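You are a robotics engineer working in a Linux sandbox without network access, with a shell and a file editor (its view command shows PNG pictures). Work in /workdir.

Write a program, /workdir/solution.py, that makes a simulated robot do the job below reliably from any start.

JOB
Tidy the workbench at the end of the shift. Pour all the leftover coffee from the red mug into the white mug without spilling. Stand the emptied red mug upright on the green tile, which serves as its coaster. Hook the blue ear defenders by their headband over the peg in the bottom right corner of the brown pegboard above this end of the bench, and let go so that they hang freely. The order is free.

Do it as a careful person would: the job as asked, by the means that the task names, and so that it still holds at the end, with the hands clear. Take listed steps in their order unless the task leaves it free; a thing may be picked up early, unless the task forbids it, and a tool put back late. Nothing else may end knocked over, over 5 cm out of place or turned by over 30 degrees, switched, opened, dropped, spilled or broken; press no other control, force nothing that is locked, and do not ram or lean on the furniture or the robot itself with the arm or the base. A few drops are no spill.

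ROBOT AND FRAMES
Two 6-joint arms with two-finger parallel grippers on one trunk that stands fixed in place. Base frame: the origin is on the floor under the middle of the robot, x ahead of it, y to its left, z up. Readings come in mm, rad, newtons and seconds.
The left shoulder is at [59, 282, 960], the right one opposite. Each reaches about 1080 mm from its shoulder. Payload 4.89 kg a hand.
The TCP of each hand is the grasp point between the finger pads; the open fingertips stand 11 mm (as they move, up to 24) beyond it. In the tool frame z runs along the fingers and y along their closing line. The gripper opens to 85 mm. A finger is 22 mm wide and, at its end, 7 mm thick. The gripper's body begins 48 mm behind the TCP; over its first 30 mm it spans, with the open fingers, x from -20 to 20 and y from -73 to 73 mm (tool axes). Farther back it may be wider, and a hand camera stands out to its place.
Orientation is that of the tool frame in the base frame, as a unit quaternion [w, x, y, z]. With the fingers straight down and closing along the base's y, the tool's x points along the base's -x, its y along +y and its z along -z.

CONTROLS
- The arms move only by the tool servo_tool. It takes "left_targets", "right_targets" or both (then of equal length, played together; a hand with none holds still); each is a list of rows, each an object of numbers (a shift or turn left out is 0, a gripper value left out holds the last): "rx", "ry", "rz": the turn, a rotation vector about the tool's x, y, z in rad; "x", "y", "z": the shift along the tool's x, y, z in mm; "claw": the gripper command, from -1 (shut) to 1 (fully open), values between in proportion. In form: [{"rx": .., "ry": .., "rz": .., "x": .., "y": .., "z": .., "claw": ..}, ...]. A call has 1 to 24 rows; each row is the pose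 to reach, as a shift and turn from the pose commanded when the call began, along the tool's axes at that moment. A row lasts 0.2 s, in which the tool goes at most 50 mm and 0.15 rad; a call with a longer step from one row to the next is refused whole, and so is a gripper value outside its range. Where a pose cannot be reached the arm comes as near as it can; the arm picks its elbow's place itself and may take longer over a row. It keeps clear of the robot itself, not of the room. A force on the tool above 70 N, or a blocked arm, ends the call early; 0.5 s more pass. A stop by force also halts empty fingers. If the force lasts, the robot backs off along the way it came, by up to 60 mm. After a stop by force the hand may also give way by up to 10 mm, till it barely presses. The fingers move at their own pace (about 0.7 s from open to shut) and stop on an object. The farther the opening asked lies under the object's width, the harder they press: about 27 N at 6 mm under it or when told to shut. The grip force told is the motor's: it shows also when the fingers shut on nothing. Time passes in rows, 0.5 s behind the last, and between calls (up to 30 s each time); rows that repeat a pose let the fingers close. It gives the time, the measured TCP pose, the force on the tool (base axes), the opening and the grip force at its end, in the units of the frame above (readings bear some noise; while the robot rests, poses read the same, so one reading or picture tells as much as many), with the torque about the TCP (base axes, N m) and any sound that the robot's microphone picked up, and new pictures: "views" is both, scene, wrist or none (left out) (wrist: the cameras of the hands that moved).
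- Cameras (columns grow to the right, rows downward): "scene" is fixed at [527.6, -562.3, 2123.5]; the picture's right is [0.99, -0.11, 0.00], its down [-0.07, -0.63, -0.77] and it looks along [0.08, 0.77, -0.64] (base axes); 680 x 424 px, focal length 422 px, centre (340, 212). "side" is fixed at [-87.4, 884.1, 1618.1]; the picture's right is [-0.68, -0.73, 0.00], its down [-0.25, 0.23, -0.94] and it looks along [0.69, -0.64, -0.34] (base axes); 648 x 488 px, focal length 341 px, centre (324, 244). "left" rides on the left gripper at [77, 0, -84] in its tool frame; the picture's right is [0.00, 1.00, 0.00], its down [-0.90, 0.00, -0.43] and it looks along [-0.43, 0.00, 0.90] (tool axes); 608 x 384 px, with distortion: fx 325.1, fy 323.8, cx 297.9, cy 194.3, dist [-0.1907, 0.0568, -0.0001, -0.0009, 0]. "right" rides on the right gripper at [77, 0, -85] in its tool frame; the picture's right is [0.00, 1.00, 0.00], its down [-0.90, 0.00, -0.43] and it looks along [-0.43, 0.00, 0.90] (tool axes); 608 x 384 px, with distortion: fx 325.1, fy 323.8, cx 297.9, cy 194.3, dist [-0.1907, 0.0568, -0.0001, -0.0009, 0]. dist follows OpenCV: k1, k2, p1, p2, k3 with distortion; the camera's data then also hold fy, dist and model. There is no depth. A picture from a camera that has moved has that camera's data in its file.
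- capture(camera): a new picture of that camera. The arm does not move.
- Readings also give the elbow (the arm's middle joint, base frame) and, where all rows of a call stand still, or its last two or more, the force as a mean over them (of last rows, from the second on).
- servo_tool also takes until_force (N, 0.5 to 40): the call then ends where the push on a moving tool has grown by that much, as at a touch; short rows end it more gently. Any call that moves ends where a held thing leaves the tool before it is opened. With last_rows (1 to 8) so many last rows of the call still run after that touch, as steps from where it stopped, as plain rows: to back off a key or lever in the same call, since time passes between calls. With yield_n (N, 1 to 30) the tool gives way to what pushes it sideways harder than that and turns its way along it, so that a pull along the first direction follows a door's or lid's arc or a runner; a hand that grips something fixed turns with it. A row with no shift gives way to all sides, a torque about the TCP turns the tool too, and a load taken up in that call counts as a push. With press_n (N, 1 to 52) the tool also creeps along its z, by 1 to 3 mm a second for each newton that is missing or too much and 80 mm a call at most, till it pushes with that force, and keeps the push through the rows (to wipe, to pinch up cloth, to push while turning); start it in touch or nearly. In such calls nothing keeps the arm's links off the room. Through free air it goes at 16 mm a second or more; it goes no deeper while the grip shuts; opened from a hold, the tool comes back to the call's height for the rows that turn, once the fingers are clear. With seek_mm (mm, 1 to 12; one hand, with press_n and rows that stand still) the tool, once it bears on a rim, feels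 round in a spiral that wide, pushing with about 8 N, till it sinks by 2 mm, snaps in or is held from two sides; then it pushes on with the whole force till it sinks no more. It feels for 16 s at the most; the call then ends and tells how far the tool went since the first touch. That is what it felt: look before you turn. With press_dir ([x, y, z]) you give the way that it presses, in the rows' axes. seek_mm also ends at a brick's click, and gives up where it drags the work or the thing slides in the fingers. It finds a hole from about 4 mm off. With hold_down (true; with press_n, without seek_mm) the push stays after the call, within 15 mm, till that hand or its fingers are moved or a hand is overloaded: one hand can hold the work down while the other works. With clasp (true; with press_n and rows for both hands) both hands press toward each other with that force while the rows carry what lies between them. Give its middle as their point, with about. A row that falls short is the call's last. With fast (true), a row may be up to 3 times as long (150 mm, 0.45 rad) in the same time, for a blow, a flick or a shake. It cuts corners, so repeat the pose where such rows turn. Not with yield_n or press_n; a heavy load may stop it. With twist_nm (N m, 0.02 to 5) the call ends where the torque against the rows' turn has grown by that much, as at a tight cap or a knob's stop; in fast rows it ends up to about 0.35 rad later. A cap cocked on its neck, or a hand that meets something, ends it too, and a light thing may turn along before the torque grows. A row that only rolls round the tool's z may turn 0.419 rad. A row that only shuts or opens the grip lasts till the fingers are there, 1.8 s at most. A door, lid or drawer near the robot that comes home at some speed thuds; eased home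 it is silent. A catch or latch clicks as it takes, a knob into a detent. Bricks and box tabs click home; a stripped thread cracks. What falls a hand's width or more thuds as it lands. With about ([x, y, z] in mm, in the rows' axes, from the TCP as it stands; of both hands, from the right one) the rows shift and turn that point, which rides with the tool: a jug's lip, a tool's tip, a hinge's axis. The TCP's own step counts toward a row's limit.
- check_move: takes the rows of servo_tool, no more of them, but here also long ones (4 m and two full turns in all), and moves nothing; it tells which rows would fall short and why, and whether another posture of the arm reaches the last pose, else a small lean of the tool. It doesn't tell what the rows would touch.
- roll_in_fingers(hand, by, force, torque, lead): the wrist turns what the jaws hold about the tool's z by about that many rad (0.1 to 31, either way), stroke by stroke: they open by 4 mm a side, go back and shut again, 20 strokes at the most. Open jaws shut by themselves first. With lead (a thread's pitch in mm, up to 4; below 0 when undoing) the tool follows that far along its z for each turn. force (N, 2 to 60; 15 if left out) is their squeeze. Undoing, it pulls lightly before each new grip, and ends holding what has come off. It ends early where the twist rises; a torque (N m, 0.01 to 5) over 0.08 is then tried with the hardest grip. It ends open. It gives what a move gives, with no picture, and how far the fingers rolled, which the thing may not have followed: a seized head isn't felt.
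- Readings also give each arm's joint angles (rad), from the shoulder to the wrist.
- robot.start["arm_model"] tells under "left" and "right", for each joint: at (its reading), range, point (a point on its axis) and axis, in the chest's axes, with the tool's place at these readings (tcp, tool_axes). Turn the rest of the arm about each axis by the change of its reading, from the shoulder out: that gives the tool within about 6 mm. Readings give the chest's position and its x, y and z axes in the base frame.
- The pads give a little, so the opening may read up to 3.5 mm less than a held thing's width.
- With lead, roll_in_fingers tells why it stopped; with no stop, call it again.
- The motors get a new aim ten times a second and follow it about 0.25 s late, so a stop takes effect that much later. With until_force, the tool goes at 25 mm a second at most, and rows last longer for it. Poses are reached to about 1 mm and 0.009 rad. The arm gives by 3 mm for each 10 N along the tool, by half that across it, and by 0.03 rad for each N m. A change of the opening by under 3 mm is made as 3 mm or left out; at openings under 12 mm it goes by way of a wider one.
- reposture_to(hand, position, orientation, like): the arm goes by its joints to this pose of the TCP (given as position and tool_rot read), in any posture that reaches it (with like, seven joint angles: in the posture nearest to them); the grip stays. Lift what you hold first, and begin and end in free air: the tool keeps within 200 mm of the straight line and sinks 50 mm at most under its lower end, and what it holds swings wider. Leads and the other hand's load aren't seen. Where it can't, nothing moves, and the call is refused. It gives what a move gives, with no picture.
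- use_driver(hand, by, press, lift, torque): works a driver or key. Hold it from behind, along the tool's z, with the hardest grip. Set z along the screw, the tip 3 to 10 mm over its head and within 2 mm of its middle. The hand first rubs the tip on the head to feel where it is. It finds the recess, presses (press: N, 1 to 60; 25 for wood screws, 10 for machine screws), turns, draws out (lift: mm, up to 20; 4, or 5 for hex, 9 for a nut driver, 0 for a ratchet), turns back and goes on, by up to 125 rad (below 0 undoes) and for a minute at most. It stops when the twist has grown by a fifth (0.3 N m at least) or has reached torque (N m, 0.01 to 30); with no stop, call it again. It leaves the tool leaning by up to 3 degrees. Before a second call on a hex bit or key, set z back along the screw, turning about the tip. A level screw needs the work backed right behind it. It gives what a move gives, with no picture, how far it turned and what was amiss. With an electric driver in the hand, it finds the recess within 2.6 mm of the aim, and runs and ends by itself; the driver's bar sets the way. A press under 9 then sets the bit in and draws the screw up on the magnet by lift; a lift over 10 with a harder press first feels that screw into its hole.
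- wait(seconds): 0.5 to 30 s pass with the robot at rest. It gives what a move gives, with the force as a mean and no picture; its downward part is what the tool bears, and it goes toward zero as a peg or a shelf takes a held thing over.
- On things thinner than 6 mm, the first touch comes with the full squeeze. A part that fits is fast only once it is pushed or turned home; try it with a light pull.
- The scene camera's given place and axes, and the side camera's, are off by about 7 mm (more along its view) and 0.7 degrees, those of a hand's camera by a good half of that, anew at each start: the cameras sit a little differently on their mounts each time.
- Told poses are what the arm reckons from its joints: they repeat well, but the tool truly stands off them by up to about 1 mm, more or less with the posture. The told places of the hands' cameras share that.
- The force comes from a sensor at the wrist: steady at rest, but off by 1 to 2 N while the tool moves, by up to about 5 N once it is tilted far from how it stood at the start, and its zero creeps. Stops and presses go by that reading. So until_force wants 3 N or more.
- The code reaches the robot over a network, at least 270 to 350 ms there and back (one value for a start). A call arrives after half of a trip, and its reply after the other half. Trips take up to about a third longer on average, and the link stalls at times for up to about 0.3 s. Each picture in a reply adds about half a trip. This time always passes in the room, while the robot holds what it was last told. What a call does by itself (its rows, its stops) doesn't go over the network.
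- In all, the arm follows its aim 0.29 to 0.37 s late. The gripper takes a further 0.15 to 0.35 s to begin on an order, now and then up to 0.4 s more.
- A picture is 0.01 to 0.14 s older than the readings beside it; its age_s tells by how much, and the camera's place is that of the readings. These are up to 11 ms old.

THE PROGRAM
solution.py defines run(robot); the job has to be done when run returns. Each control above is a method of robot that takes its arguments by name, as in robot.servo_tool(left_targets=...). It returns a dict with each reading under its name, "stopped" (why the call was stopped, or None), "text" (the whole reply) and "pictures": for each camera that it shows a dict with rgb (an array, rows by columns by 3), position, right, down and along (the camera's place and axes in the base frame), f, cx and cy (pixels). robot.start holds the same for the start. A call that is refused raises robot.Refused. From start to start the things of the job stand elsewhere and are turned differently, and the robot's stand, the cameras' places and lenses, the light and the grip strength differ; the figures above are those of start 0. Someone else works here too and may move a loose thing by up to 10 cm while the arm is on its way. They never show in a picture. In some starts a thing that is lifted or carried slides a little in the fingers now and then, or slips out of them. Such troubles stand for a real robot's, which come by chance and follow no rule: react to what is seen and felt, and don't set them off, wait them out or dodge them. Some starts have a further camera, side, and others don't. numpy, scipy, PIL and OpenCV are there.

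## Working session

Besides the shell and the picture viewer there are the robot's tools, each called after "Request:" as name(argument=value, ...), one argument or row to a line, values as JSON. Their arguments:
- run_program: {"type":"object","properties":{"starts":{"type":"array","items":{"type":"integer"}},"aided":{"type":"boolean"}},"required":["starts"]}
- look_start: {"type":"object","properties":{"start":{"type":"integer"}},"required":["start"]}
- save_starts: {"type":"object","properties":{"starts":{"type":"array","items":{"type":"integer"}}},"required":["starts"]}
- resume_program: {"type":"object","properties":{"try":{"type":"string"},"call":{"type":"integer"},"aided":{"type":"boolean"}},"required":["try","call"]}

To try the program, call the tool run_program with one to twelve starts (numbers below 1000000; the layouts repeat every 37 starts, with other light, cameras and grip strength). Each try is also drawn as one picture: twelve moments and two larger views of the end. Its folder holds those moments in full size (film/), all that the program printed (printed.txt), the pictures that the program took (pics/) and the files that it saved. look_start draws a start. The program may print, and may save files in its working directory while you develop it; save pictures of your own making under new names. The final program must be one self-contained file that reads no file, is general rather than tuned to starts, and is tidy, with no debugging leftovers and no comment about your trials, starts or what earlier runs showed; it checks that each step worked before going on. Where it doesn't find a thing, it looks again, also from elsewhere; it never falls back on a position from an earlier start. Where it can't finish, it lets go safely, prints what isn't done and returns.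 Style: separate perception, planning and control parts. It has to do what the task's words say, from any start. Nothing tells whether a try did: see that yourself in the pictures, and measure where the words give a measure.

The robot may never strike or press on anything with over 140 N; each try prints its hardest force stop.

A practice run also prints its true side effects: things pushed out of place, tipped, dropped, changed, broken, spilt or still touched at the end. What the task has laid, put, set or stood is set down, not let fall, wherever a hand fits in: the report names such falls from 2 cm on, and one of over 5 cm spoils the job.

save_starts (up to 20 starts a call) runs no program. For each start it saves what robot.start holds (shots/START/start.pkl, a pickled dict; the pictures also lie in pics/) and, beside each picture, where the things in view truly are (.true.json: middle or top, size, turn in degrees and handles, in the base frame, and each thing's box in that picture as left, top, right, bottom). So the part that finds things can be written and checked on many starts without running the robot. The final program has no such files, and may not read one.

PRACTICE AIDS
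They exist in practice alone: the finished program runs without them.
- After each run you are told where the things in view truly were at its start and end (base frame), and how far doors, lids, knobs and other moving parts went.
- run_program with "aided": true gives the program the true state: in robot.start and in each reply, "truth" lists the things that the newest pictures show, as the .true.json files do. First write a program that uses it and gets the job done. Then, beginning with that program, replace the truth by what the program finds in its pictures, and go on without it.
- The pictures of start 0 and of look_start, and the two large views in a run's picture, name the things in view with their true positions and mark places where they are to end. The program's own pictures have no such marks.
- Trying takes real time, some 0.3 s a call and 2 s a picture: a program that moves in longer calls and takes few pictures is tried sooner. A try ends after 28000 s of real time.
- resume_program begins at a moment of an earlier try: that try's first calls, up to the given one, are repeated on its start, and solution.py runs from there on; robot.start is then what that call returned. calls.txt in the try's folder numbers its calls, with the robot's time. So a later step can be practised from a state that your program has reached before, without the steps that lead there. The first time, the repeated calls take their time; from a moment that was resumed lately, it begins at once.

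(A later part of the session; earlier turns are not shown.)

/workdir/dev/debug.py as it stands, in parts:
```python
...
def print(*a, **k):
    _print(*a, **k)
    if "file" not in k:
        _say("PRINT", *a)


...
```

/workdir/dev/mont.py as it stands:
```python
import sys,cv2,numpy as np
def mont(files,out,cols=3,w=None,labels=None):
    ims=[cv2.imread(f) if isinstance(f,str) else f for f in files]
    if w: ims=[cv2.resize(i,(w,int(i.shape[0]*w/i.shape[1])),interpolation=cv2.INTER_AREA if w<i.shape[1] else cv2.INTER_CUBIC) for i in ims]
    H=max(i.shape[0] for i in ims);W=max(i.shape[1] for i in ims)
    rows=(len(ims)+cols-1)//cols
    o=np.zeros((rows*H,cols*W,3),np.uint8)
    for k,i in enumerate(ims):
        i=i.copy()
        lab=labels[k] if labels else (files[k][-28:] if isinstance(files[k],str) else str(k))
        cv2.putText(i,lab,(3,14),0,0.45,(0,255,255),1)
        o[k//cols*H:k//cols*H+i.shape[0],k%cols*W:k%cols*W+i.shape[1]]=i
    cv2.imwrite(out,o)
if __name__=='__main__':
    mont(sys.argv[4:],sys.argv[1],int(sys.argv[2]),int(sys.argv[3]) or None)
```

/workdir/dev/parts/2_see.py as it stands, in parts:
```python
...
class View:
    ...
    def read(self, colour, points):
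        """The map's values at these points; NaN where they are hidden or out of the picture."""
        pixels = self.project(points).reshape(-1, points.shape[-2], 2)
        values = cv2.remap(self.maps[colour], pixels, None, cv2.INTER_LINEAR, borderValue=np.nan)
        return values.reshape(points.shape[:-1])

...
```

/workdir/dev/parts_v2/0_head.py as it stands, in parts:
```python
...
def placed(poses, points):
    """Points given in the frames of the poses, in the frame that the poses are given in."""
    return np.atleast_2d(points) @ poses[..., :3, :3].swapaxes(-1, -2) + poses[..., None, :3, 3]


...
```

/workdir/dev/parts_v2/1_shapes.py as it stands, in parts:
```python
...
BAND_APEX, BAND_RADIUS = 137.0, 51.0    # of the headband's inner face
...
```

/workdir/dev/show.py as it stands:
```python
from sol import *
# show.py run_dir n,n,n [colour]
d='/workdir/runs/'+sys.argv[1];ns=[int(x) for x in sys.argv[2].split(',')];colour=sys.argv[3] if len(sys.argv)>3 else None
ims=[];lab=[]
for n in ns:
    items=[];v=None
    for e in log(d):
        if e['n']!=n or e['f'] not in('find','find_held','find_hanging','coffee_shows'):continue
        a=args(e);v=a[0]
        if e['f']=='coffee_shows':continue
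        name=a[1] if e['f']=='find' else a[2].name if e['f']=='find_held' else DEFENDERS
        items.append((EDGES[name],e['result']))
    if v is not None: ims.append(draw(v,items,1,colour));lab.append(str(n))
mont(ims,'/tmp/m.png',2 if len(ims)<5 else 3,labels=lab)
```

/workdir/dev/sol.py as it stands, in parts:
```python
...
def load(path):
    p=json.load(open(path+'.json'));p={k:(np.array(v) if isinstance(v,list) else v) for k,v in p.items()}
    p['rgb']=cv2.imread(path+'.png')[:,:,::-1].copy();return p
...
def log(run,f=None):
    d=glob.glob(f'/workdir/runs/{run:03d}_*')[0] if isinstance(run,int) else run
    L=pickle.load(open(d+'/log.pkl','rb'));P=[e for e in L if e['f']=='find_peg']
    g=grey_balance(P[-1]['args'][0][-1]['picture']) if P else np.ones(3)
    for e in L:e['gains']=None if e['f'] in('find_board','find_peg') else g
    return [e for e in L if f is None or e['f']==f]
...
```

Request:
run_program(
  starts=[42,2,73,74,75,76,77,78,79,80,81,82],
)

```text
start 42: the program ran to its end; ended at 360 s after 166 calls; force stops 0; side effects: none; picture: runs/036_start42/film.png
truly, at the start (base frame, mm): mug middle [360.0, -184.0, 907.0], turned 120.0 degrees; mug middle [560.0, -358.0, 907.0], turned -63.0 degrees; subway tile middle [480.0, -439.0, 864.0], turned -45.0 degrees; ear defenders middle [545.0, -37.0, 901.0], turned -8.0 degrees; bottom right south pegboard hook top [938.0, -469.0, 1602.0], turned -135.0 degrees
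truly, at the end (base frame, mm): mug middle [490.0, -452.0, 915.0], turned -38.0 degrees; mug middle [560.0, -358.0, 907.0], turned -63.0 degrees; subway tile middle [480.0, -439.0, 864.0], turned -45.0 degrees; ear defenders middle [930.0, -458.0, 1518.0], turned -134.0 degrees; bottom right south pegboard hook top [938.0, -469.0, 1602.0], turned -135.0 degrees; dust mask middle [352.0, -691.0, 862.0], turned -125.0 degrees; edge banding roll middle [699.0, -432.0, 871.0], turned -135.0 degrees
Trying again: the ear defenders slid in the fingers.
Trying again: the right arm was stopped in row 11 (right hand): the held thing left the tool; the commanded pose is now the measured one.
All done.

start 2: the program ran to its end; ended at 270 s after 125 calls; force stops 0; side effects: none; picture: runs/036_start2/film.png
truly, at the start (base frame, mm): mug middle [420.0, 118.0, 907.0], turned 100.0 degrees; mug middle [504.0, 343.0, 907.0], turned 68.0 degrees; subway tile middle [724.0, 146.0, 864.0], turned 106.0 degrees; ear defenders middle [426.0, 535.0, 901.0], turned 51.0 degrees; bottom right south pegboard hook top [995.0, 382.0, 1602.0], turned -90.0 degrees; dust mask middle [691.0, -413.0, 1228.0], turned -94.0 degrees; safety goggles middle [884.0, -447.0, 1233.0], turned -84.0 degrees; dust mask middle [737.0, -189.0, 862.0], turned -80.0 degrees
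truly, at the end (base frame, mm): mug middle [735.0, 135.0, 915.0], turned -35.0 degrees; mug middle [504.0, 343.0, 907.0], turned 68.0 degrees; subway tile middle [724.0, 146.0, 864.0], turned 106.0 degrees; ear defenders middle [982.0, 384.0, 1518.0], turned -90.0 degrees; bottom right south pegboard hook top [995.0, 382.0, 1602.0], turned -90.0 degrees; edge banding roll middle [900.0, 300.0, 871.0], turned -90.0 degrees; dust mask middle [691.0, -413.0, 1228.0], turned -94.0 degrees; dust mask middle [737.0, -189.0, 862.0], turned -80.0 degrees
truly, parts that move: edge iron switch slides from 0 (shut) to 12 (open) mm: 0 at the start, 0 to 0 on the way, 0 at the end
All done.

start 73: the program ran to its end; ended at 268 s after 126 calls; force stops 0; side effects: none; picture: runs/036_start73/film.png
truly, at the start (base frame, mm): mug middle [437.0, 177.0, 907.0], turned -92.0 degrees; mug middle [677.0, 261.0, 907.0], turned -174.0 degrees; subway tile middle [786.0, 96.0, 864.0], turned -17.0 degrees; ear defenders middle [425.0, 409.0, 901.0], turned -63.0 degrees; bottom right south pegboard hook top [995.0, 332.0, 1602.0], turned -90.0 degrees; dust mask middle [691.0, -463.0, 1228.0], turned -94.0 degrees; safety goggles middle [884.0, -497.0, 1233.0], turned -84.0 degrees; dust mask middle [737.0, -239.0, 862.0], turned -80.0 degrees
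truly, at the end (base frame, mm): mug middle [797.0, 80.0, 915.0], turned -63.0 degrees; mug middle [677.0, 261.0, 907.0], turned -174.0 degrees; subway tile middle [786.0, 96.0, 864.0], turned -17.0 degrees; ear defenders middle [982.0, 333.0, 1518.0], turned -90.0 degrees; bottom right south pegboard hook top [995.0, 332.0, 1602.0], turned -90.0 degrees; edge banding roll middle [843.0, 250.0, 871.0], turned -90.0 degrees; dust mask middle [691.0, -463.0, 1228.0], turned -94.0 degrees; dust mask middle [737.0, -239.0, 862.0], turned -80.0 degrees
Trying again: the headband did not come to bear on the peg.
All done.

start 74: the program ran to its end; ended at 237 s after 112 calls; force stops 0; side effects: none; picture: runs/036_start74/film.png
truly, at the start (base frame, mm): mug middle [601.0, 136.0, 907.0], turned -105.0 degrees; mug middle [758.0, 300.0, 907.0], turned 0.0 degrees; subway tile middle [881.0, 111.0, 864.0], turned 106.0 degrees; ear defenders middle [412.0, 444.0, 901.0], turned 164.0 degrees; bottom right south pegboard hook top [995.0, 382.0, 1602.0], turned -90.0 degrees; dust mask middle [691.0, -413.0, 1228.0], turned -94.0 degrees; safety goggles middle [884.0, -447.0, 1233.0], turned -84.0 degrees; dust mask middle [737.0, -189.0, 862.0], turned -80.0 degrees
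truly, at the end (base frame, mm): mug middle [887.0, 94.0, 915.0], turned -80.0 degrees; mug middle [758.0, 300.0, 907.0], turned 0.0 degrees; subway tile middle [881.0, 111.0, 864.0], turned 106.0 degrees; ear defenders middle [983.0, 383.0, 1518.0], turned -90.0 degrees; bottom right south pegboard hook top [995.0, 382.0, 1602.0], turned -90.0 degrees; edge banding roll middle [920.0, 300.0, 871.0], turned -90.0 degrees; dust mask middle [691.0, -413.0, 1228.0], turned -94.0 degrees; dust mask middle [737.0, -189.0, 862.0], turned -80.0 degrees; edge iron plug middle [962.0, 550.0, 1030.0], turned -90.0 degrees
truly, parts that move: edge iron switch slides from 0 (shut) to 12 (open) mm: 0 at the start, 0 to 0 on the way, 0 at the end
All done.

start 75: the program ran to its end; ended at 276 s after 125 calls; force stops 0; side effects: none; picture: runs/036_start75/film.png
truly, at the start (base frame, mm): mug middle [522.0, 50.0, 907.0], turned -155.0 degrees; mug middle [690.0, 313.0, 907.0], turned -95.0 degrees; subway tile middle [790.0, 84.0, 864.0], turned 66.0 degrees; ear defenders middle [473.0, 410.0, 901.0], turned 175.0 degrees; bottom right south pegboard hook top [995.0, 332.0, 1602.0], turned -90.0 degrees; dust mask middle [691.0, -463.0, 1228.0], turned -94.0 degrees; safety goggles middle [884.0, -497.0, 1233.0], turned -84.0 degrees; dust mask middle [737.0, -239.0, 862.0], turned -80.0 degrees
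truly, at the end (base frame, mm): mug middle [806.0, 76.0, 915.0], turned -28.0 degrees; mug middle [690.0, 313.0, 907.0], turned -95.0 degrees; subway tile middle [790.0, 84.0, 864.0], turned 66.0 degrees; ear defenders middle [982.0, 333.0, 1518.0], turned -90.0 degrees; bottom right south pegboard hook top [995.0, 332.0, 1602.0], turned -90.0 degrees; edge banding roll middle [853.0, 250.0, 871.0], turned -90.0 degrees; dust mask middle [691.0, -463.0, 1228.0], turned -94.0 degrees; dust mask middle [737.0, -239.0, 862.0], turned -80.0 degrees
truly, parts that move: edge iron switch slides from 0 (shut) to 12 (open) mm: 0 at the start, 0 to 0 on the way, 0 at the end
All done.

start 76: the program ran to its end; ended at 281 s after 128 calls; force stops 0; side effects: none; picture: runs/036_start76/film.png
truly, at the start (base frame, mm): mug middle [420.0, 118.0, 907.0], turned 100.0 degrees; mug middle [504.0, 343.0, 907.0], turned 68.0 degrees; subway tile middle [724.0, 146.0, 864.0], turned 106.0 degrees; ear defenders middle [426.0, 535.0, 901.0], turned 51.0 degrees; bottom right south pegboard hook top [995.0, 382.0, 1602.0], turned -90.0 degrees; dust mask middle [691.0, -413.0, 1228.0], turned -94.0 degrees; safety goggles middle [884.0, -447.0, 1233.0], turned -84.0 degrees; dust mask middle [737.0, -189.0, 862.0], turned -80.0 degrees
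truly, at the end (base frame, mm): mug middle [741.0, 143.0, 915.0], turned -14.0 degrees; mug middle [504.0, 343.0, 907.0], turned 68.0 degrees; subway tile middle [724.0, 146.0, 864.0], turned 106.0 degrees; ear defenders middle [983.0, 383.0, 1518.0], turned -90.0 degrees; bottom right south pegboard hook top [995.0, 382.0, 1602.0], turned -90.0 degrees; edge banding roll middle [900.0, 300.0, 871.0], turned -90.0 degrees; dust mask middle [691.0, -413.0, 1228.0], turned -94.0 degrees; dust mask middle [737.0, -189.0, 862.0], turned -80.0 degrees
truly, parts that move: edge iron switch slides from 0 (shut) to 12 (open) mm: 0 at the start, 0 to 0 on the way, 0 at the end
All done.

start 77: the program ran to its end; ended at 409 s after 193 calls; force stops 0; side effects: none; picture: runs/036_start77/film.png
truly, at the start (base frame, mm): mug middle [617.0, 102.0, 907.0], turned 117.0 degrees; mug middle [798.0, 252.0, 907.0], turned -78.0 degrees; subway tile middle [878.0, 98.0, 864.0], turned -22.0 degrees; ear defenders middle [584.0, 261.0, 901.0], turned -99.0 degrees; bottom right south pegboard hook top [995.0, 332.0, 1602.0], turned -90.0 degrees; dust mask middle [691.0, -463.0, 1228.0], turned -94.0 degrees; safety goggles middle [884.0, -497.0, 1233.0], turned -84.0 degrees; dust mask middle [737.0, -239.0, 862.0], turned -80.0 degrees
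truly, at the end (base frame, mm): mug middle [892.0, 84.0, 915.0], turned -30.0 degrees; mug middle [798.0, 252.0, 907.0], turned -78.0 degrees; subway tile middle [878.0, 98.0, 864.0], turned -22.0 degrees; ear defenders middle [982.0, 334.0, 1518.0], turned -90.0 degrees; bottom right south pegboard hook top [995.0, 332.0, 1602.0], turned -90.0 degrees; edge banding roll middle [931.0, 250.0, 871.0], turned -90.0 degrees; dust mask middle [691.0, -463.0, 1228.0], turned -94.0 degrees; edge iron plug middle [962.0, 500.0, 1030.0], turned -90.0 degrees; dust mask middle [737.0, -239.0, 862.0], turned -80.0 degrees
truly, parts that move: edge iron switch slides from 0 (shut) to 12 (open) mm: 0 at the start, 0 to 0 on the way, 0 at the end
Trying again: the red mug has slid too far down in the fingers.
Trying again: the red mug slid in the fingers.
All done.

start 78: the program ran to its end; ended at 244 s after 114 calls; force stops 0; side effects: none; picture: runs/036_start78/film.png
truly, at the start (base frame, mm): mug middle [565.0, 131.0, 907.0], turned -60.0 degrees; mug middle [634.0, 283.0, 907.0], turned 143.0 degrees; subway tile middle [879.0, 74.0, 864.0], turned -2.0 degrees; ear defenders middle [428.0, 356.0, 901.0], turned 81.0 degrees; bottom right south pegboard hook top [995.0, 332.0, 1602.0], turned -90.0 degrees; dust mask middle [691.0, -463.0, 1228.0], turned -94.0 degrees; safety goggles middle [884.0, -497.0, 1233.0], turned -84.0 degrees; dust mask middle [737.0, -239.0, 862.0], turned -80.0 degrees
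truly, at the end (base frame, mm): mug middle [890.0, 61.0, 915.0], turned -57.0 degrees; mug middle [634.0, 283.0, 907.0], turned 143.0 degrees; subway tile middle [879.0, 74.0, 864.0], turned -2.0 degrees; ear defenders middle [982.0, 335.0, 1518.0], turned -91.0 degrees; bottom right south pegboard hook top [995.0, 332.0, 1602.0], turned -90.0 degrees; edge banding roll middle [893.0, 250.0, 871.0], turned -90.0 degrees; dust mask middle [691.0, -463.0, 1228.0], turned -94.0 degrees; dust mask middle [737.0, -239.0, 862.0], turned -80.0 degrees; edge iron plug middle [962.0, 500.0, 1030.0], turned -90.0 degrees
truly, parts that move: edge iron switch slides from 0 (shut) to 12 (open) mm: 0 at the start, 0 to 0 on the way, 0 at the end
All done.

start 79: the program ran to its end; ended at 282 s after 133 calls; force stops 0; side effects: none; picture: runs/036_start79/film.png
truly, at the start (base frame, mm): mug middle [360.0, -184.0, 907.0], turned 120.0 degrees; mug middle [560.0, -358.0, 907.0], turned -63.0 degrees; subway tile middle [480.0, -439.0, 864.0], turned -45.0 degrees; ear defenders middle [545.0, -37.0, 901.0], turned -8.0 degrees; bottom right south pegboard hook top [938.0, -469.0, 1602.0], turned -135.0 degrees
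truly, at the end (base frame, mm): mug middle [493.0, -449.0, 915.0], turned -34.0 degrees; mug middle [560.0, -358.0, 907.0], turned -63.0 degrees; subway tile middle [480.0, -439.0, 864.0], turned -45.0 degrees; ear defenders middle [932.0, -458.0, 1518.0], turned -135.0 degrees; bottom right south pegboard hook top [938.0, -469.0, 1602.0], turned -135.0 degrees; dust mask middle [352.0, -691.0, 862.0], turned -125.0 degrees; edge banding roll middle [699.0, -432.0, 871.0], turned -135.0 degrees
All done.

start 80: the program ran to its end; ended at 272 s after 126 calls; force stops 0; side effects: none; picture: runs/036_start80/film.png
truly, at the start (base frame, mm): mug middle [590.0, 250.0, 907.0], turned 167.0 degrees; mug middle [753.0, 319.0, 907.0], turned -81.0 degrees; subway tile middle [939.0, 166.0, 864.0], turned -99.0 degrees; ear defenders middle [410.0, 481.0, 901.0], turned 46.0 degrees; bottom right south pegboard hook top [995.0, 432.0, 1602.0], turned -90.0 degrees; dust mask middle [691.0, -363.0, 1228.0], turned -94.0 degrees; safety goggles middle [884.0, -397.0, 1233.0], turned -84.0 degrees
truly, at the end (base frame, mm): mug middle [957.0, 161.0, 915.0], turned -17.0 degrees; mug middle [753.0, 319.0, 907.0], turned -81.0 degrees; subway tile middle [939.0, 166.0, 864.0], turned -99.0 degrees; ear defenders middle [982.0, 434.0, 1518.0], turned -89.0 degrees; bottom right south pegboard hook top [995.0, 432.0, 1602.0], turned -90.0 degrees; edge banding roll middle [918.0, 350.0, 871.0], turned -90.0 degrees; dust mask middle [691.0, -363.0, 1228.0], turned -94.0 degrees; edge iron plug middle [962.0, 600.0, 1030.0], turned -90.0 degrees; dust mask middle [737.0, -139.0, 862.0], turned -80.0 degrees; safety goggles middle [923.0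, -183.0, 868.0], turned -95.0 degrees
truly, parts that move: edge iron switch slides from 0 (shut) to 12 (open) mm: 0 at the start, 0 to 0 on the way, 0 at the end
All done.

start 81: the program ran to its end; ended at 261 s after 130 calls; force stops 0; side effects: none; picture: runs/036_start81/film.png
truly, at the start (base frame, mm): mug middle [373.0, 181.0, 907.0], turned 68.0 degrees; mug middle [503.0, 193.0, 907.0], turned 85.0 degrees; subway tile middle [669.0, 97.0, 864.0], turned -148.0 degrees; ear defenders middle [408.0, 495.0, 901.0], turned 2.0 degrees; bottom right south pegboard hook top [995.0, 332.0, 1602.0], turned -90.0 degrees; dust mask middle [691.0, -463.0, 1228.0], turned -94.0 degrees; safety goggles middle [884.0, -497.0, 1233.0], turned -84.0 degrees; dust mask middle [737.0, -239.0, 862.0], turned -80.0 degrees
truly, at the end (base frame, mm): mug middle [686.0, 99.0, 915.0], turned 6.0 degrees; mug middle [503.0, 193.0, 907.0], turned 85.0 degrees; subway tile middle [669.0, 97.0, 864.0], turned -148.0 degrees; ear defenders middle [982.0, 335.0, 1518.0], turned -90.0 degrees; bottom right south pegboard hook top [995.0, 332.0, 1602.0], turned -90.0 degrees; edge banding roll middle [838.0, 250.0, 871.0], turned -90.0 degrees; dust mask middle [691.0, -463.0, 1228.0], turned -94.0 degrees
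truly, parts that move: edge iron switch slides from 0 (shut) to 12 (open) mm: 0 at the start, 0 to 0 on the way, 0 at the end
All done.

start 82: the program ran to its end; ended at 261 s after 124 calls; force stops 0; side effects: none; picture: runs/036_start82/film.png
truly, at the start (base frame, mm): mug middle [431.0, -217.0, 907.0], turned -13.0 degrees; mug middle [659.0, -241.0, 907.0], turned -33.0 degrees; subway tile middle [554.0, -396.0, 864.0], turned -54.0 degrees; ear defenders middle [598.0, 2.0, 901.0], turned -148.0 degrees; bottom right south pegboard hook top [973.0, -433.0, 1602.0], turned -135.0 degrees; edge banding roll middle [754.0, -378.0, 871.0], turned -135.0 degrees
truly, at the end (base frame, mm): mug middle [565.0, -411.0, 915.0], turned -54.0 degrees; mug middle [659.0, -241.0, 907.0], turned -33.0 degrees; subway tile middle [554.0, -396.0, 864.0], turned -54.0 degrees; ear defenders middle [967.0, -422.0, 1518.0], turned -135.0 degrees; bottom right south pegboard hook top [973.0, -433.0, 1602.0], turned -135.0 degrees; edge banding roll middle [754.0, -378.0, 871.0], turned -135.0 degrees; dust mask middle [388.0, -655.0, 862.0], turned -125.0 degrees
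All done.
```

```bash
cd /workdir/runs; sed -n '/pick_defenders/,/find_hanging/p' 036_start42/trace.txt | cut -c1-170; echo; sed -n '/go left hang/,/find_hanging/p' 036_start73/trace.txt | cut -c1-170; echo; sed -n '/pick_to_pour/,/coffee_shows/p' 036_start77/trace.txt | cut -c1-170
```

```text
[54s #33] go right pick_defenders [ 571.3  -98.6 1015.6] at [ 35.5 -12.   18. ] z [0.0, 0.21, -0.98] plan 1.2s
[64s #36] find ear defenders [536.8 -82.4 901. ] yaw -7 0.95  0.5s
[67s #38] find ear defenders [537.2 -81.9 901. ] yaw -7 0.96  0.5s
[72s #39]    {'until_force': 5} [571.6, -95.6, 921.3] F [-0.7, 0.0, -0.3] w 61.2 None []
[74s #40]    {} [571.6, -95.6, 921.5] F [-0.9, -0.1, -0.2] w 51.2 None []
[78s #42] find_held ear defenders 0.71 d [ 1.   2.  15.9] rot [ 0.6 -0.7 -0.2]  0.5s
[82s #43]    {'until_force': 4} [570.8, -95.4, 937.8] F [-0.9, 0.1, -1.5] w 52.5 stopped in row 9 (right hand): the force on the tool changed by as much as was asked; the
[84s #44]    {} [570.9, -95.4, 938.0] F [-0.5, 0.0, 0.0] w 61.5 None []
[87s #45] PRINT Trying again: the ear defenders slid in the fingers.
[89s #46]    {} [570.4, -100.1, 1032.7] F [-0.5, 0.2, -0.4] w 85.2 None []
[89s #47] go right look_down [ 503.4  -53.6 1114.6] at [ 503.4  -53.6 1114.6] z [0.26, -0.21, -0.94] plan 0.3s
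[93s #49] find ear defenders [536.9 -82.2 901. ] yaw -10 0.99  0.4s
[93s #49] find white mug [ 551.2 -344.5  860. ] yaw 180 0.68  0.2s
[96s #50]    {} [503.9, -53.4, 1114.8] F [-0.4, -0.5, -0.3] w 61.2 None []
[96s #51] go right pick_defenders [ 569.7 -100.9 1015.6] at [ 35.5 -12.   18. ] z [0.0, 0.21, -0.98] plan 1.1s
[101s #53] find ear defenders [536.8 -82.3 901. ] yaw -9 0.95  0.6s
[105s #55] find ear defenders [537.2 -81.9 901. ] yaw -9 0.95  0.5s
[110s #56]    {'until_force': 5} [570.9, -96.1, 921.2] F [-0.2, 0.2, 0.2] w 61.2 None []
[112s #57]    {} [570.8, -96.0, 921.3] F [0.1, 0.6, 0.2] w 51.2 None []
[115s #59] find_held ear defenders 0.87 d [ 0.9  1.9 -2.6] rot [-0.2  3.1  0.6]  0.3s
[119s #60]    {} [571.1, -96.0, 1021.7] F [-1.2, -0.1, -0.2] w 18.0 stopped in row 11 (right hand): the held thing left the tool; the commanded pose is now the measured o
[119s #60] PRINT Trying again: the right arm was stopped in row 11 (right hand): the held thing left the tool; the commanded pose is now the measured one.
[121s #61]    {} [571.0, -96.0, 1021.8] F [-1.0, -0.1, -0.2] w 85.2 None []
[121s #62] go right look_down [ 515.2  -43.7 1114.6] at [ 515.2  -43.7 1114.6] z [0.17, -0.29, -0.94] plan 0.2s
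[125s #64] find ear defenders [ 565.4 -115.2  901. ] yaw -6 0.92  0.4s
[125s #64] find white mug None  0.0s
[128s #65]    {} [514.9, -44.4, 1114.4] F [-0.9, -0.3, -0.1] w 61.2 None []
[128s #66] go right pick_defenders [ 599.2 -132.1 1015.6] at [ 35.5 -12.   18. ] z [0.0, 0.21, -0.98] plan 1.0s
[132s #68] find ear defenders [ 564.3 -115.2  901. ] yaw -6 0.96  0.5s
[136s #70] find ear defenders [ 564.6 -114.9  901. ] yaw -6 0.96  0.5s
[141s #71]    {'until_force': 5} [599.0, -126.8, 920.5] F [-1.0, -0.3, 0.1] w 61.2 None []
[143s #72]    {} [599.0, -126.9, 921.5] F [-0.7, 0.1, -0.1] w 51.5 None []
[146s #74] find_held ear defenders 0.86 d [ 0.7  2.1 -2.5] rot [-0.4  0.8  0.4]  0.3s
[151s #76] find_held ear defenders 0.86 d [ 0.1 -0.  -0.4] rot [-0.2  2.7 -0.1]  0.3s
[151s #77] go right hang [ 827.8 -407.3 1506.7] (17, 0) plan 0.3s
[168s #81] find_held ear defenders 0.86 d [5.7 0.3 3.5] rot [-0.1 -3.9 -0.6]  0.3s
[171s #83] find_held ear defenders 0.88 d [ 1.2 -0.2 -1.2] rot [ 0.1  9.5 -0.3]  0.4s
[178s #85]    {'until_force': 6} [891.3, -469.5, 1511.3] F [-0.3, 1.1, -1.6] w 50.8 stopped in row 11 (right hand): the force on the tool changed by as much as was asked;
[178s #86] find_held ear defenders 0.84 d [-1.2  0.1  0. ] rot [-0.  -5.6 -0.2]  0.4s
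[185s #88]    {'until_force': 4} [884.6, -466.2, 1471.7] F [-0.2, 0.2, 0.5] w 50.8 stopped in row 17 (right hand): the force on the tool changed by as much as was asked; 
[185s #89] find_held ear defenders 0.84 d [-0.1 -0.   0.1] rot [ 0.1 -0.3  0. ]  0.4s
[188s #90]    {} [884.9, -466.3, 1471.5] F [0.4, -0.1, 0.4] w 61.2 None []
[191s #92] find_hanging 0.91 apex [-38.1  -3.5   2.2] cups [ -52.8    2.9 -133.8]  0.0s

[70s #38] go left hang [ 867.6  293.9 1514.2] (12, 0) plan 0.4s
[84s #41] find_held ear defenders 0.60 d [ 1.  -0.7  0.6] rot [0.4 5.4 0.2]  0.3s
[87s #43] find_held ear defenders 0.57 d [ 0.  -0.3 -0.3] rot [0.2 0.4 0. ]  0.3s
[94s #45]    {'until_force': 6} [969.5, 292.6, 1513.6] F [1.8, -2.3, -3.8] w 50.8 stopped in row 13 (left hand): the force on the tool changed by as much as was asked; th
[94s #46] find_held ear defenders 0.58 d [-0.4  0.1 -0.2] rot [-0.3 -0.3 -0. ]  0.3s
[101s #48]    {'until_force': 4} [962.5, 292.0, 1479.1] F [2.1, -3.3, -2.6] w 50.8 stopped in row 14 (left hand): the force on the tool changed by as much as was asked; t
[101s #49] find_held ear defenders 0.62 d [-1.1  0.2 -0.5] rot [-0.3  0.2  0. ]  0.4s
[101s #50] find_held ear defenders 0.60 d [-0.5  0.3 -0.1] rot [-0.3 -0.1 -0.1]  0.3s
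[111s #52]    {'until_force': 6} [858.6, 293.8, 1520.6] F [2.6, -2.1, -4.2] w 50.8 None []
[111s #52] PRINT Trying again: the headband did not come to bear on the peg.
[111s #53] go left hang [ 868.1  294.3 1513.2] (17, 0) plan 0.4s
[114s #55] find_held ear defenders 0.61 d [ 1.8 -0.3  0.9] rot [ 0.4 -0.6  0. ]  0.4s
[117s #57] find_held ear defenders 0.59 d [ 0.2 -0.3  0. ] rot [0.3 0.2 0. ]  0.4s
[125s #59]    {'until_force': 6} [969.3, 293.0, 1516.0] F [1.0, -2.5, -4.6] w 51.2 stopped in row 14 (left hand): the force on the tool changed by as much as was asked; t
[125s #60] find_held ear defenders 0.59 d [ 0.  -0.3  0.3] rot [ 0.1 -3.7 -0.1]  0.4s
[131s #62]    {'until_force': 4} [961.9, 293.1, 1481.1] F [2.1, -2.4, -4.0] w 51.2 stopped in row 14 (left hand): the force on the tool changed by as much as was asked; t
[131s #63] find_held ear defenders 0.59 d [ 0.1 -0.   0. ] rot [ 0.2 -0.4 -0.1]  0.3s
[134s #64]    {} [961.8, 293.1, 1481.3] F [2.0, -2.9, -1.8] w 61.7 None []
[137s #66] find_hanging 0.91 apex [-28.1  -1.1   7.3] cups [ -41.1    3.1 -129. ]  0.0s

[193s #91] go left pick_to_pour [582.1 128.8 997.5] at [-3.8  0.  49.4] z [0.94, 0.0, -0.34] plan 1.5s
[198s #93] find red mug [624.9  85.7 860. ] yaw -45 1.00  0.2s
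[201s #95] find red mug [624.8  86.3 860. ] yaw -45 1.00  0.2s
[206s #96]    {'until_force': 5} [622.1, 88.8, 909.1] F [4.4, 1.6, 4.6] w 85.1 None []
[208s #97]    {} [622.1, 89.0, 909.2] F [4.2, 1.4, 4.6] w 76.8 None []
[211s #99] find_held red mug 0.98 d [ 0.2 -0.4 -1.1] rot [-0. -0. -0.]  0.1s
[215s #101] find_held red mug 0.91 d [-0.1 -0.1 -0.2] rot [-0.  -0.1  0. ]  0.1s
[215s #103] go left peek [ 667.6  183.4 1033.6] at [ 667.6  183.4 1033.6] z [0.84, -0.46, -0.31] plan 0.5s
[223s #105] find_held red mug 0.97 d [-23.6   0.6   0.3] rot [-0.  -6.5  0. ]  0.2s
[223s #105] find white mug [794.4 266.5 860. ] yaw -78 0.81  0.2s
[223s #105] PRINT Trying again: the red mug has slid too far down in the fingers.
[223s #106] go left put_back [ 622.6   88.6 1049.1] at [624.8  86.3 860. ] z [0.0, 0.0, 1.0] plan 0.4s
[232s #109] find_held red mug 1.00 d [ 0.2 -0.   0.7] rot [ 0.   0.4 -0. ]  0.1s
[238s #111]    {'until_force': 4} [623.0, 88.7, 933.4] F [5.3, 1.6, 0.9] w 77.5 stopped in row 9 (left hand): the force on the tool changed by as much as was asked; the c
[238s #112] find_held red mug 1.00 d [ 1.4 -0.2 -1. ] rot [ 0.  -0.6 -0. ]  0.1s
[240s #113]    {} [622.8, 88.6, 933.5] F [5.1, 1.5, 4.3] w 85.1 None []
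[244s #115] go left approach_flip [ 575.2   63.2 1353.7] at [ 575.2   63.2 1353.7] z [0.36, -0.92, 0.14] plan 0.3s
[251s #117]    reposture {'hand': 'left', 'position': [399.5191561669937, 63.20323945130184, 1285.376755487837], 'orientation': [-0.4706250715165179, -0.3119826354485403,
[251s #118] go left look_down [ 786.7  309.9 1114.6] at [ 786.7  309.9 1114.6] z [0.06, -0.33, -0.94] plan 0.3s
[256s #120] find white mug [792.6 268.1 860. ] yaw -78 0.97  0.2s
[256s #121] go left look_down [ 646.9  124.5 1114.6] at [ 646.9  124.5 1114.6] z [-0.17, -0.29, -0.94] plan 0.3s
[261s #123] find red mug [625.3  88.1 860. ] yaw -45 1.00  0.2s
[261s #124] go left approach_flip [ 399.5   63.2 1285.4] at [ 399.5   63.2 1285.4] z [-0.36, -0.92, -0.14] plan 0.2s
[270s #126]    reposture {'hand': 'left', 'position': [575.1884642259196, 63.20323945130184, 1353.6733934261968], 'orientation': [0.3119826354485403, 0.4706250715165179, 
[270s #127] go left look_down [ 546.8  116.7 1101.2] at [ 546.8  116.7 1101.2] z [0.49, -0.18, -0.85] plan 0.2s
[275s #129] find red mug [627.   86.9 860. ] yaw -48 1.00  0.2s
[275s #129] find white mug [792.9 267.4 860. ] yaw -78 0.84  0.3s
[277s #130]    {} [547.5, 115.7, 1101.4] F [2.2, -0.3, 1.6] w 85.1 None []
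[277s #131] go left pick_to_pour [586.3 132.1 997.5] at [-3.8  0.  49.4] z [0.94, 0.0, -0.34] plan 1.3s
[282s #133] find red mug [626.5  86.8 860. ] yaw -48 1.00  0.2s
[285s #135] find red mug [626.8  87.  860. ] yaw -48 0.99  0.2s
[290s #136]    {'until_force': 5} [623.4, 90.0, 909.8] F [4.5, 1.6, 4.3] w 85.1 None []
[292s #137]    {} [623.4, 90.2, 909.8] F [2.9, 2.8, 4.3] w 76.8 None []
[295s #139] find_held red mug 1.00 d [ 0.3  0.  -1.7] rot [-0.  -0.1 -0. ]  0.2s
[299s #141] find_held red mug 0.99 d [-42.1   0.7  11.8] rot [-0.  -0.1  0. ]  0.2s
[304s #143]    {'until_force': 4} [624.3, 90.4, 953.5] F [4.3, 1.5, 0.7] w 77.5 stopped in row 6 (left hand): the force on the tool changed by as much as was asked; the c
[306s #144]    {} [624.3, 90.3, 953.7] F [4.5, 1.7, 4.2] w 85.1 None []
[310s #145] PRINT Trying again: the red mug slid in the fingers.
[310s #146] go left look_down [ 548.3  115.6 1101.2] at [ 548.3  115.6 1101.2] z [0.49, -0.18, -0.85] plan 0.2s
[314s #148] find red mug [624.2  88.7 860. ] yaw -48 1.00  0.2s
[314s #148] find white mug [792.9 267.5 860. ] yaw -78 0.84  0.2s
[316s #149]    {} [548.6, 115.6, 1101.0] F [2.2, 0.2, 1.5] w 85.1 None []
[316s #150] go left pick_to_pour [583.5 133.9 997.5] at [-3.8  0.  49.4] z [0.94, 0.0, -0.34] plan 1.4s
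[321s #152] find red mug [623.6  88.8 860. ] yaw -48 1.00  0.2s
[324s #154] find red mug [623.9  89.  860. ] yaw -48 1.00  0.2s
[328s #155]    {'until_force': 5} [621.3, 91.7, 909.1] F [4.5, 1.6, 4.1] w 85.1 None []
[331s #156]    {} [621.2, 91.9, 909.1] F [4.4, 1.5, 4.0] w 76.4 None []
[333s #158] find_held red mug 1.00 d [ 0.2 -0.4 -1.6] rot [ 0.  -0.2 -0. ]  0.2s
[338s #160] find_held red mug 0.92 d [-0.1 -0.  -0.1] rot [ 0.  -0.1 -0. ]  0.2s
[338s #162] go left peek [ 655.8  207.  1033.7] at [ 655.8  207.  1033.7] z [0.74, -0.59, -0.31] plan 0.5s
[344s #164] find_held red mug 0.92 d [-5.9  0.1  2.1] rot [0.  0.3 0. ]  0.1s
[344s #164] find white mug [794.4 267.1 860. ] yaw -78 0.78  0.1s
[344s #165] go left pour [ 774.9  214.8 1042. ] (np.int64(72), np.float64(89.67843330939434)) plan 0.6s
[350s #167] find_held red mug 0.85 d [-0.3  0.1 -0.9] rot [ 0.  -0.6  0. ]  0.2s
[350s #167] has_gone False 1.00 seen 0.11 0.0s
[354s #169] find_held red mug 0.88 d [ 0.1 -0.1  0.4] rot [0.  0.3 0. ]  0.1s
[354s #169] has_gone False 0.00 seen 0.00 0.0s
[360s #171] find_held red mug 0.76 d [-0.4 -0.  -0.4] rot [ 0.  -0.3  0. ]  0.1s
[364s #173] find_held red mug 0.71 d [ 3.6 -0.  -2.3] rot [-0. -0. -0.]  0.2s
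[368s #175] coffee_shows False 0.0s
```

View /workdir/runs/036_start77/film.png

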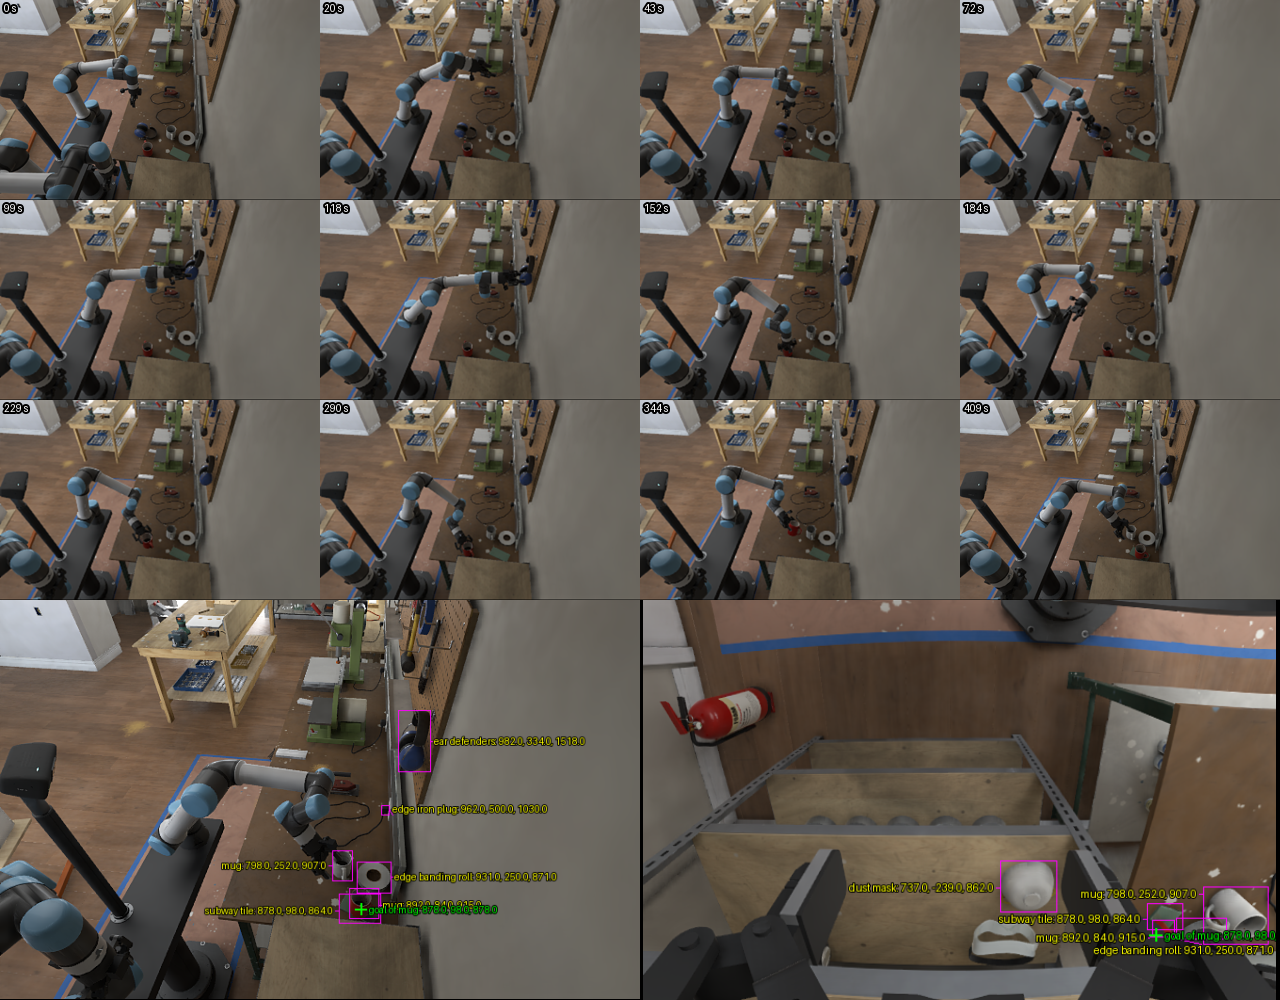

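```bash
cd /workdir/dev; export OMP_NUM_THREADS=1; sed -n '/look_down/,/go left hang/p' ../runs/036_start73/trace.txt | head -32 | cut -c1-170; python show.py 036_start73 31,35,37,41,49,63
```

```text
[24s #17] go left look_down [ 670.9  439.4 1254.6] at [ 670.9  439.4 1254.6] z [-0.06, 0.33, -0.94] plan 0.1s
[31s #19] find ear defenders [380.  392.2 901. ] yaw -64 0.81  0.5s
[31s #19] find green tile [782.2  98.2 860. ] yaw 163 0.54  1.1s
[31s #19] find red mug None  0.4s
[31s #19] find tape roll [833.2 260.3 860. ] yaw 0 1.00  0.3s
[31s #19] find white mug [692.7 265.  860. ] yaw -174 0.92  0.4s
[31s #20] go left look_down [ 637.7  144.7 1254.6] at [ 637.7  144.7 1254.6] z [0.17, 0.29, -0.94] plan 0.2s
[38s #22] find red mug [437.4 198.8 860. ] yaw 0 0.65  0.3s
[38s #23] go left look_down [ 421.5  377.2 1114.6] at [ 421.5  377.2 1114.6] z [-0.31, 0.11, -0.94] plan 0.2s
[44s #25] find ear defenders [382.  389.4 901. ] yaw -63 0.94  0.6s
[44s #25] find white mug None  0.0s
[47s #26]    {} [421.7, 376.5, 1114.8] F [-0.4, 1.0, -0.2] w 61.1 None []
[47s #27] go left pick_defenders [ 385.1  351.3 1012.2] at [35.5  0.  18. ] z [0.0, 0.34, -0.94] plan 1.4s
[52s #29] find ear defenders [383.4 388.7 901. ] yaw -64 0.96  0.4s
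[56s #31] find ear defenders [383.2 388.9 901. ] yaw -64 0.96  0.4s
[60s #32]    {'until_force': 5} [401.6, 358.6, 919.4] F [-0.2, -0.5, 1.7] w 61.7 None []
[63s #33]    {} [401.4, 358.2, 918.9] F [0.7, -0.2, 0.1] w 50.8 None []
[66s #35] find_held ear defenders 0.69 d [-1.5  2.9  0.2] rot [ 0.4 -7.   0.4]  0.3s
[70s #37] find_held ear defenders 0.69 d [ 0.1 -0.9 -0.5] rot [0.5 2.3 0.5]  0.3s
[70s #38] go left hang [ 867.6  293.9 1514.2] (12, 0) plan 0.4s
[140s #68] go left look_down [ 670.7  226.8 1114.6] at [ 670.7  226.8 1114.6] z [0.17, 0.29, -0.94] plan 0.2s
[149s #71] find white mug [695.4 264.5 860. ] yaw -174 0.92  0.3s
[149s #72] go left look_down [ 429.8  155.4 1114.6] at [ 429.8  155.4 1114.6] z [0.06, 0.33, -0.94] plan 0.2s
[153s #74] find red mug [437.  196.3 860. ] yaw -93 0.99  0.3s
[153s #75] go left approach_flip [ 399.4   63.2 1285.5] at [ 399.4   63.2 1285.5] z [-0.36, -0.92, -0.14] plan 0.2s
[168s #78]    reposture {'hand': 'left', 'position': [575.0884642259196, 63.20323945130184, 1353.7733934261967], 'orientation': [0.3119826354485403, 0.4706250715165179, -
[168s #79] go left look_down [ 358.4  224.9 1101.2] at [ 358.4  224.9 1101.2] z [0.49, -0.18, -0.85] plan 0.2s
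[174s #81] find red mug [438.5 194.3 860. ] yaw -93 1.00  0.2s
[174s #81] find white mug None  0.0s
[176s #82]    {} [357.6, 224.1, 1101.5] F [1.5, -1.3, -0.7] w 85.1 None []
[176s #83] go left pick_to_pour [406.3 245.8 997.5] at [-3.1 -2.2 49.4] z [0.77, 0.54, -0.34] plan 0.8s
[181s #85] find red mug [438.2 193.4 860. ] yaw -93 1.00  0.2s
```

View /tmp/m.png

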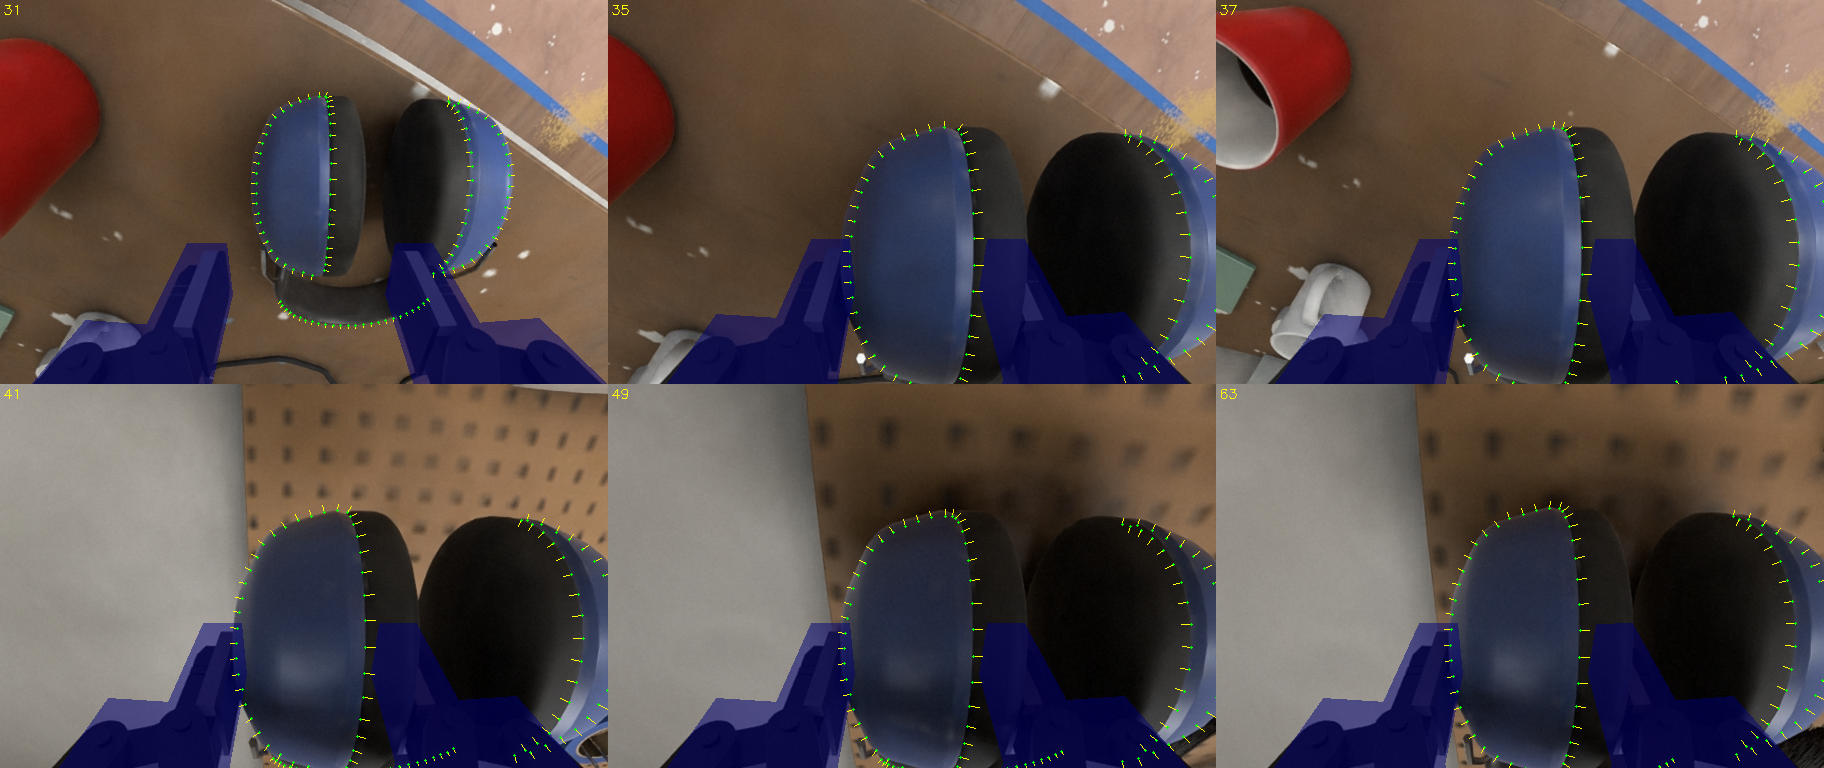

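```bash
cd /workdir/dev; export OMP_NUM_THREADS=1; cat > apex.py <<'E'
from sol import *
import re
for d in sorted(sum([glob.glob(f'/workdir/runs/{p}*') for p in sys.argv[1:]],[])):
    L=pickle.load(open(d+'/log.pkl','rb'));peg=[e['result'] for e in L if e['f']=='find_peg' and e['result'] is not None][-1]
    tr=open(d+'/trace.txt').read().split('\n');o=[]
    for i,l in enumerate(tr):
        if "'until_force': 4" in l and "'until_force': 6" in tr[i-2]:
            n=int(re.search(r'#(\d+)',tr[i+1])[1]);e=[e for e in L if e['n']==n and e['f']=='find_held']
            if e and e[0]['result'] is not None:o.append(str(placed(inv(peg)@e[0]['result'],BAND_APEX*Y)[0]))
            else:o.append('none')
    h=[str(placed(inv(peg)@e['result'],BAND_APEX*Y)[0]) for e in L if e['f']=='find_hanging' and e['result'] is not None]
    print(os.path.basename(d),' '.join(o),'hang',*h)
E
python apex.py 033 034 035 036
```

```text
033_start1 [-26.7  -0.    6.3] hang [-30.7  -2.7   6. ]
033_start10 [-19.3  -0.5   8.2] hang [-27.1  -0.8   6.2]
033_start11 [-24.2   0.2   7. ] hang [-28.7  -3.    6.1]
033_start12 [-25.9  -0.1   6.4] hang [-29.2  -1.    4.5]
033_start13 [-25.5  -0.1   9.1] hang [-30.2  -1.5   6.2]
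033_start14 [-22.7   0.3   7.6] hang [-27.7  -3.7   6.7]
033_start19 [-30.5  -0.9   6.5] hang [-31.9  -0.3   4.5]
033_start4 [-24.3  -0.9   5. ] hang [-29.9  -2.3   5.2]
033_start6 [-22.4  -2.1   7.5] hang [-27.3  -3.    7.6]
033_start7 [-17.7  -1.2   7.3] hang [-26.3   1.    6.1]
033_start8 [-22.8  -2.6   6.1] hang [-24.4  -1.7   5.9]
033_start9 [-21.6  -1.1   9.4] hang [-28.1  -2.3   6.8]
034_start15 [21.4 -0.5 -9.9] hang [-28.1  -5.    5.2]
034_start16 [-23.5  -0.4   6.8] hang [-27.7  -1.    6.9]
034_start17 [-12.6  -0.9   4.9] hang [-25.1  -2.7   6. ]
034_start18 [-24.9  -0.2   5.1] hang [-29.4  -2.7   5. ]
034_start20 [-21.8  -0.8   8.4] hang [-23.5  -1.1   7.2]
034_start21 [-23.7  -1.4   6.2] hang [-26.1  -0.9   6. ]
034_start22 [-25.4  -0.4   6.7] hang [-29.8  -2.7   5.5]
034_start23 [-21.4   0.5   8.8] hang [-28.3  -4.5   5.5]
034_start24 [-22.4   0.    5.1] hang [-25.4  -0.4   5.9]
034_start25 [10.8 -0.3 -2.2] hang [-27.5  -2.6   6. ]
034_start26 [12.2 -1.2 -3.7] hang [-24.   -1.9   6.1]
034_start27 [-23.9  -0.9   7.6] hang [-28.2  -2.4   7.1]
035_start37 [-20.7  -0.9   7.5] hang [-29.3  -3.3   5.8]
035_start39 [-25.5  -1.3   4.3] hang [-29.7  -1.2   5.2]
035_start40 [-21.7   0.    9.7] hang [-26.5  -1.3   7.3]
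035_start42 [-18.5  -0.9   4.3] hang [-33.   -1.7   4.2]
035_start56 [-30.5  -1.6   7.7] hang [-34.1  -4.2   5.8]
035_start65 [-24.4  -0.3   7. ] hang [-28.8  -2.8   6.3]
035_start66 [-22.    1.3   9.7] [-21.2   0.5   8.3] hang [-28.7  -3.1   5.8]
035_start67 [-23.7  -0.3   8.2] hang [-25.2  -2.8   5.7]
035_start68 [-22.2  -1.4   7.9] hang [-29.3  -2.9   5.5]
035_start69 [-25.2  -1.6   7.8] hang [-30.   -3.4   4.7]
035_start70 [-22.2  -1.1   6.3] hang [-25.3  -1.4   6.4]
035_start72 [-17.2  -0.4   8.4] hang [-27.9  -3.8   6.7]
036_start2 [-20.8  -2.8   9. ] hang [-27.6  -2.7   5.8]
036_start42 [-32.6  -2.    4.3] hang [-38.1  -3.5   2.2]
036_start73 [-19.7   0.3  10.5] [-15.9  -1.1   8.8] hang [-28.1  -1.1   7.3]
036_start74 [-20.7  -1.1   8.3] hang [-24.6  -1.1   6.5]
036_start75 [-27.5   1.1   8.7] hang [-30.1  -0.2   6.5]
036_start76 [-24.4  -0.2   6. ] hang [-26.6  -0.3   5.5]
036_start77 [-22.   -0.7   7.6] hang [-26.7  -3.2   6.4]
036_start78 [-23.8   1.4   7.1] hang [-29.9  -1.6   4.8]
036_start79 [-21.6  -2.    5.6] hang [-30.6  -3.5   3.9]
036_start80 [-21.5  -0.3   7.5] hang [-28.9  -3.    5.4]
036_start81 [-22.4  -2.5   8.6] hang [-29.5  -4.3   5.5]
036_start82 [-34.4  -3.7   5.1] hang [-35.5  -5.5   5.3]
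```

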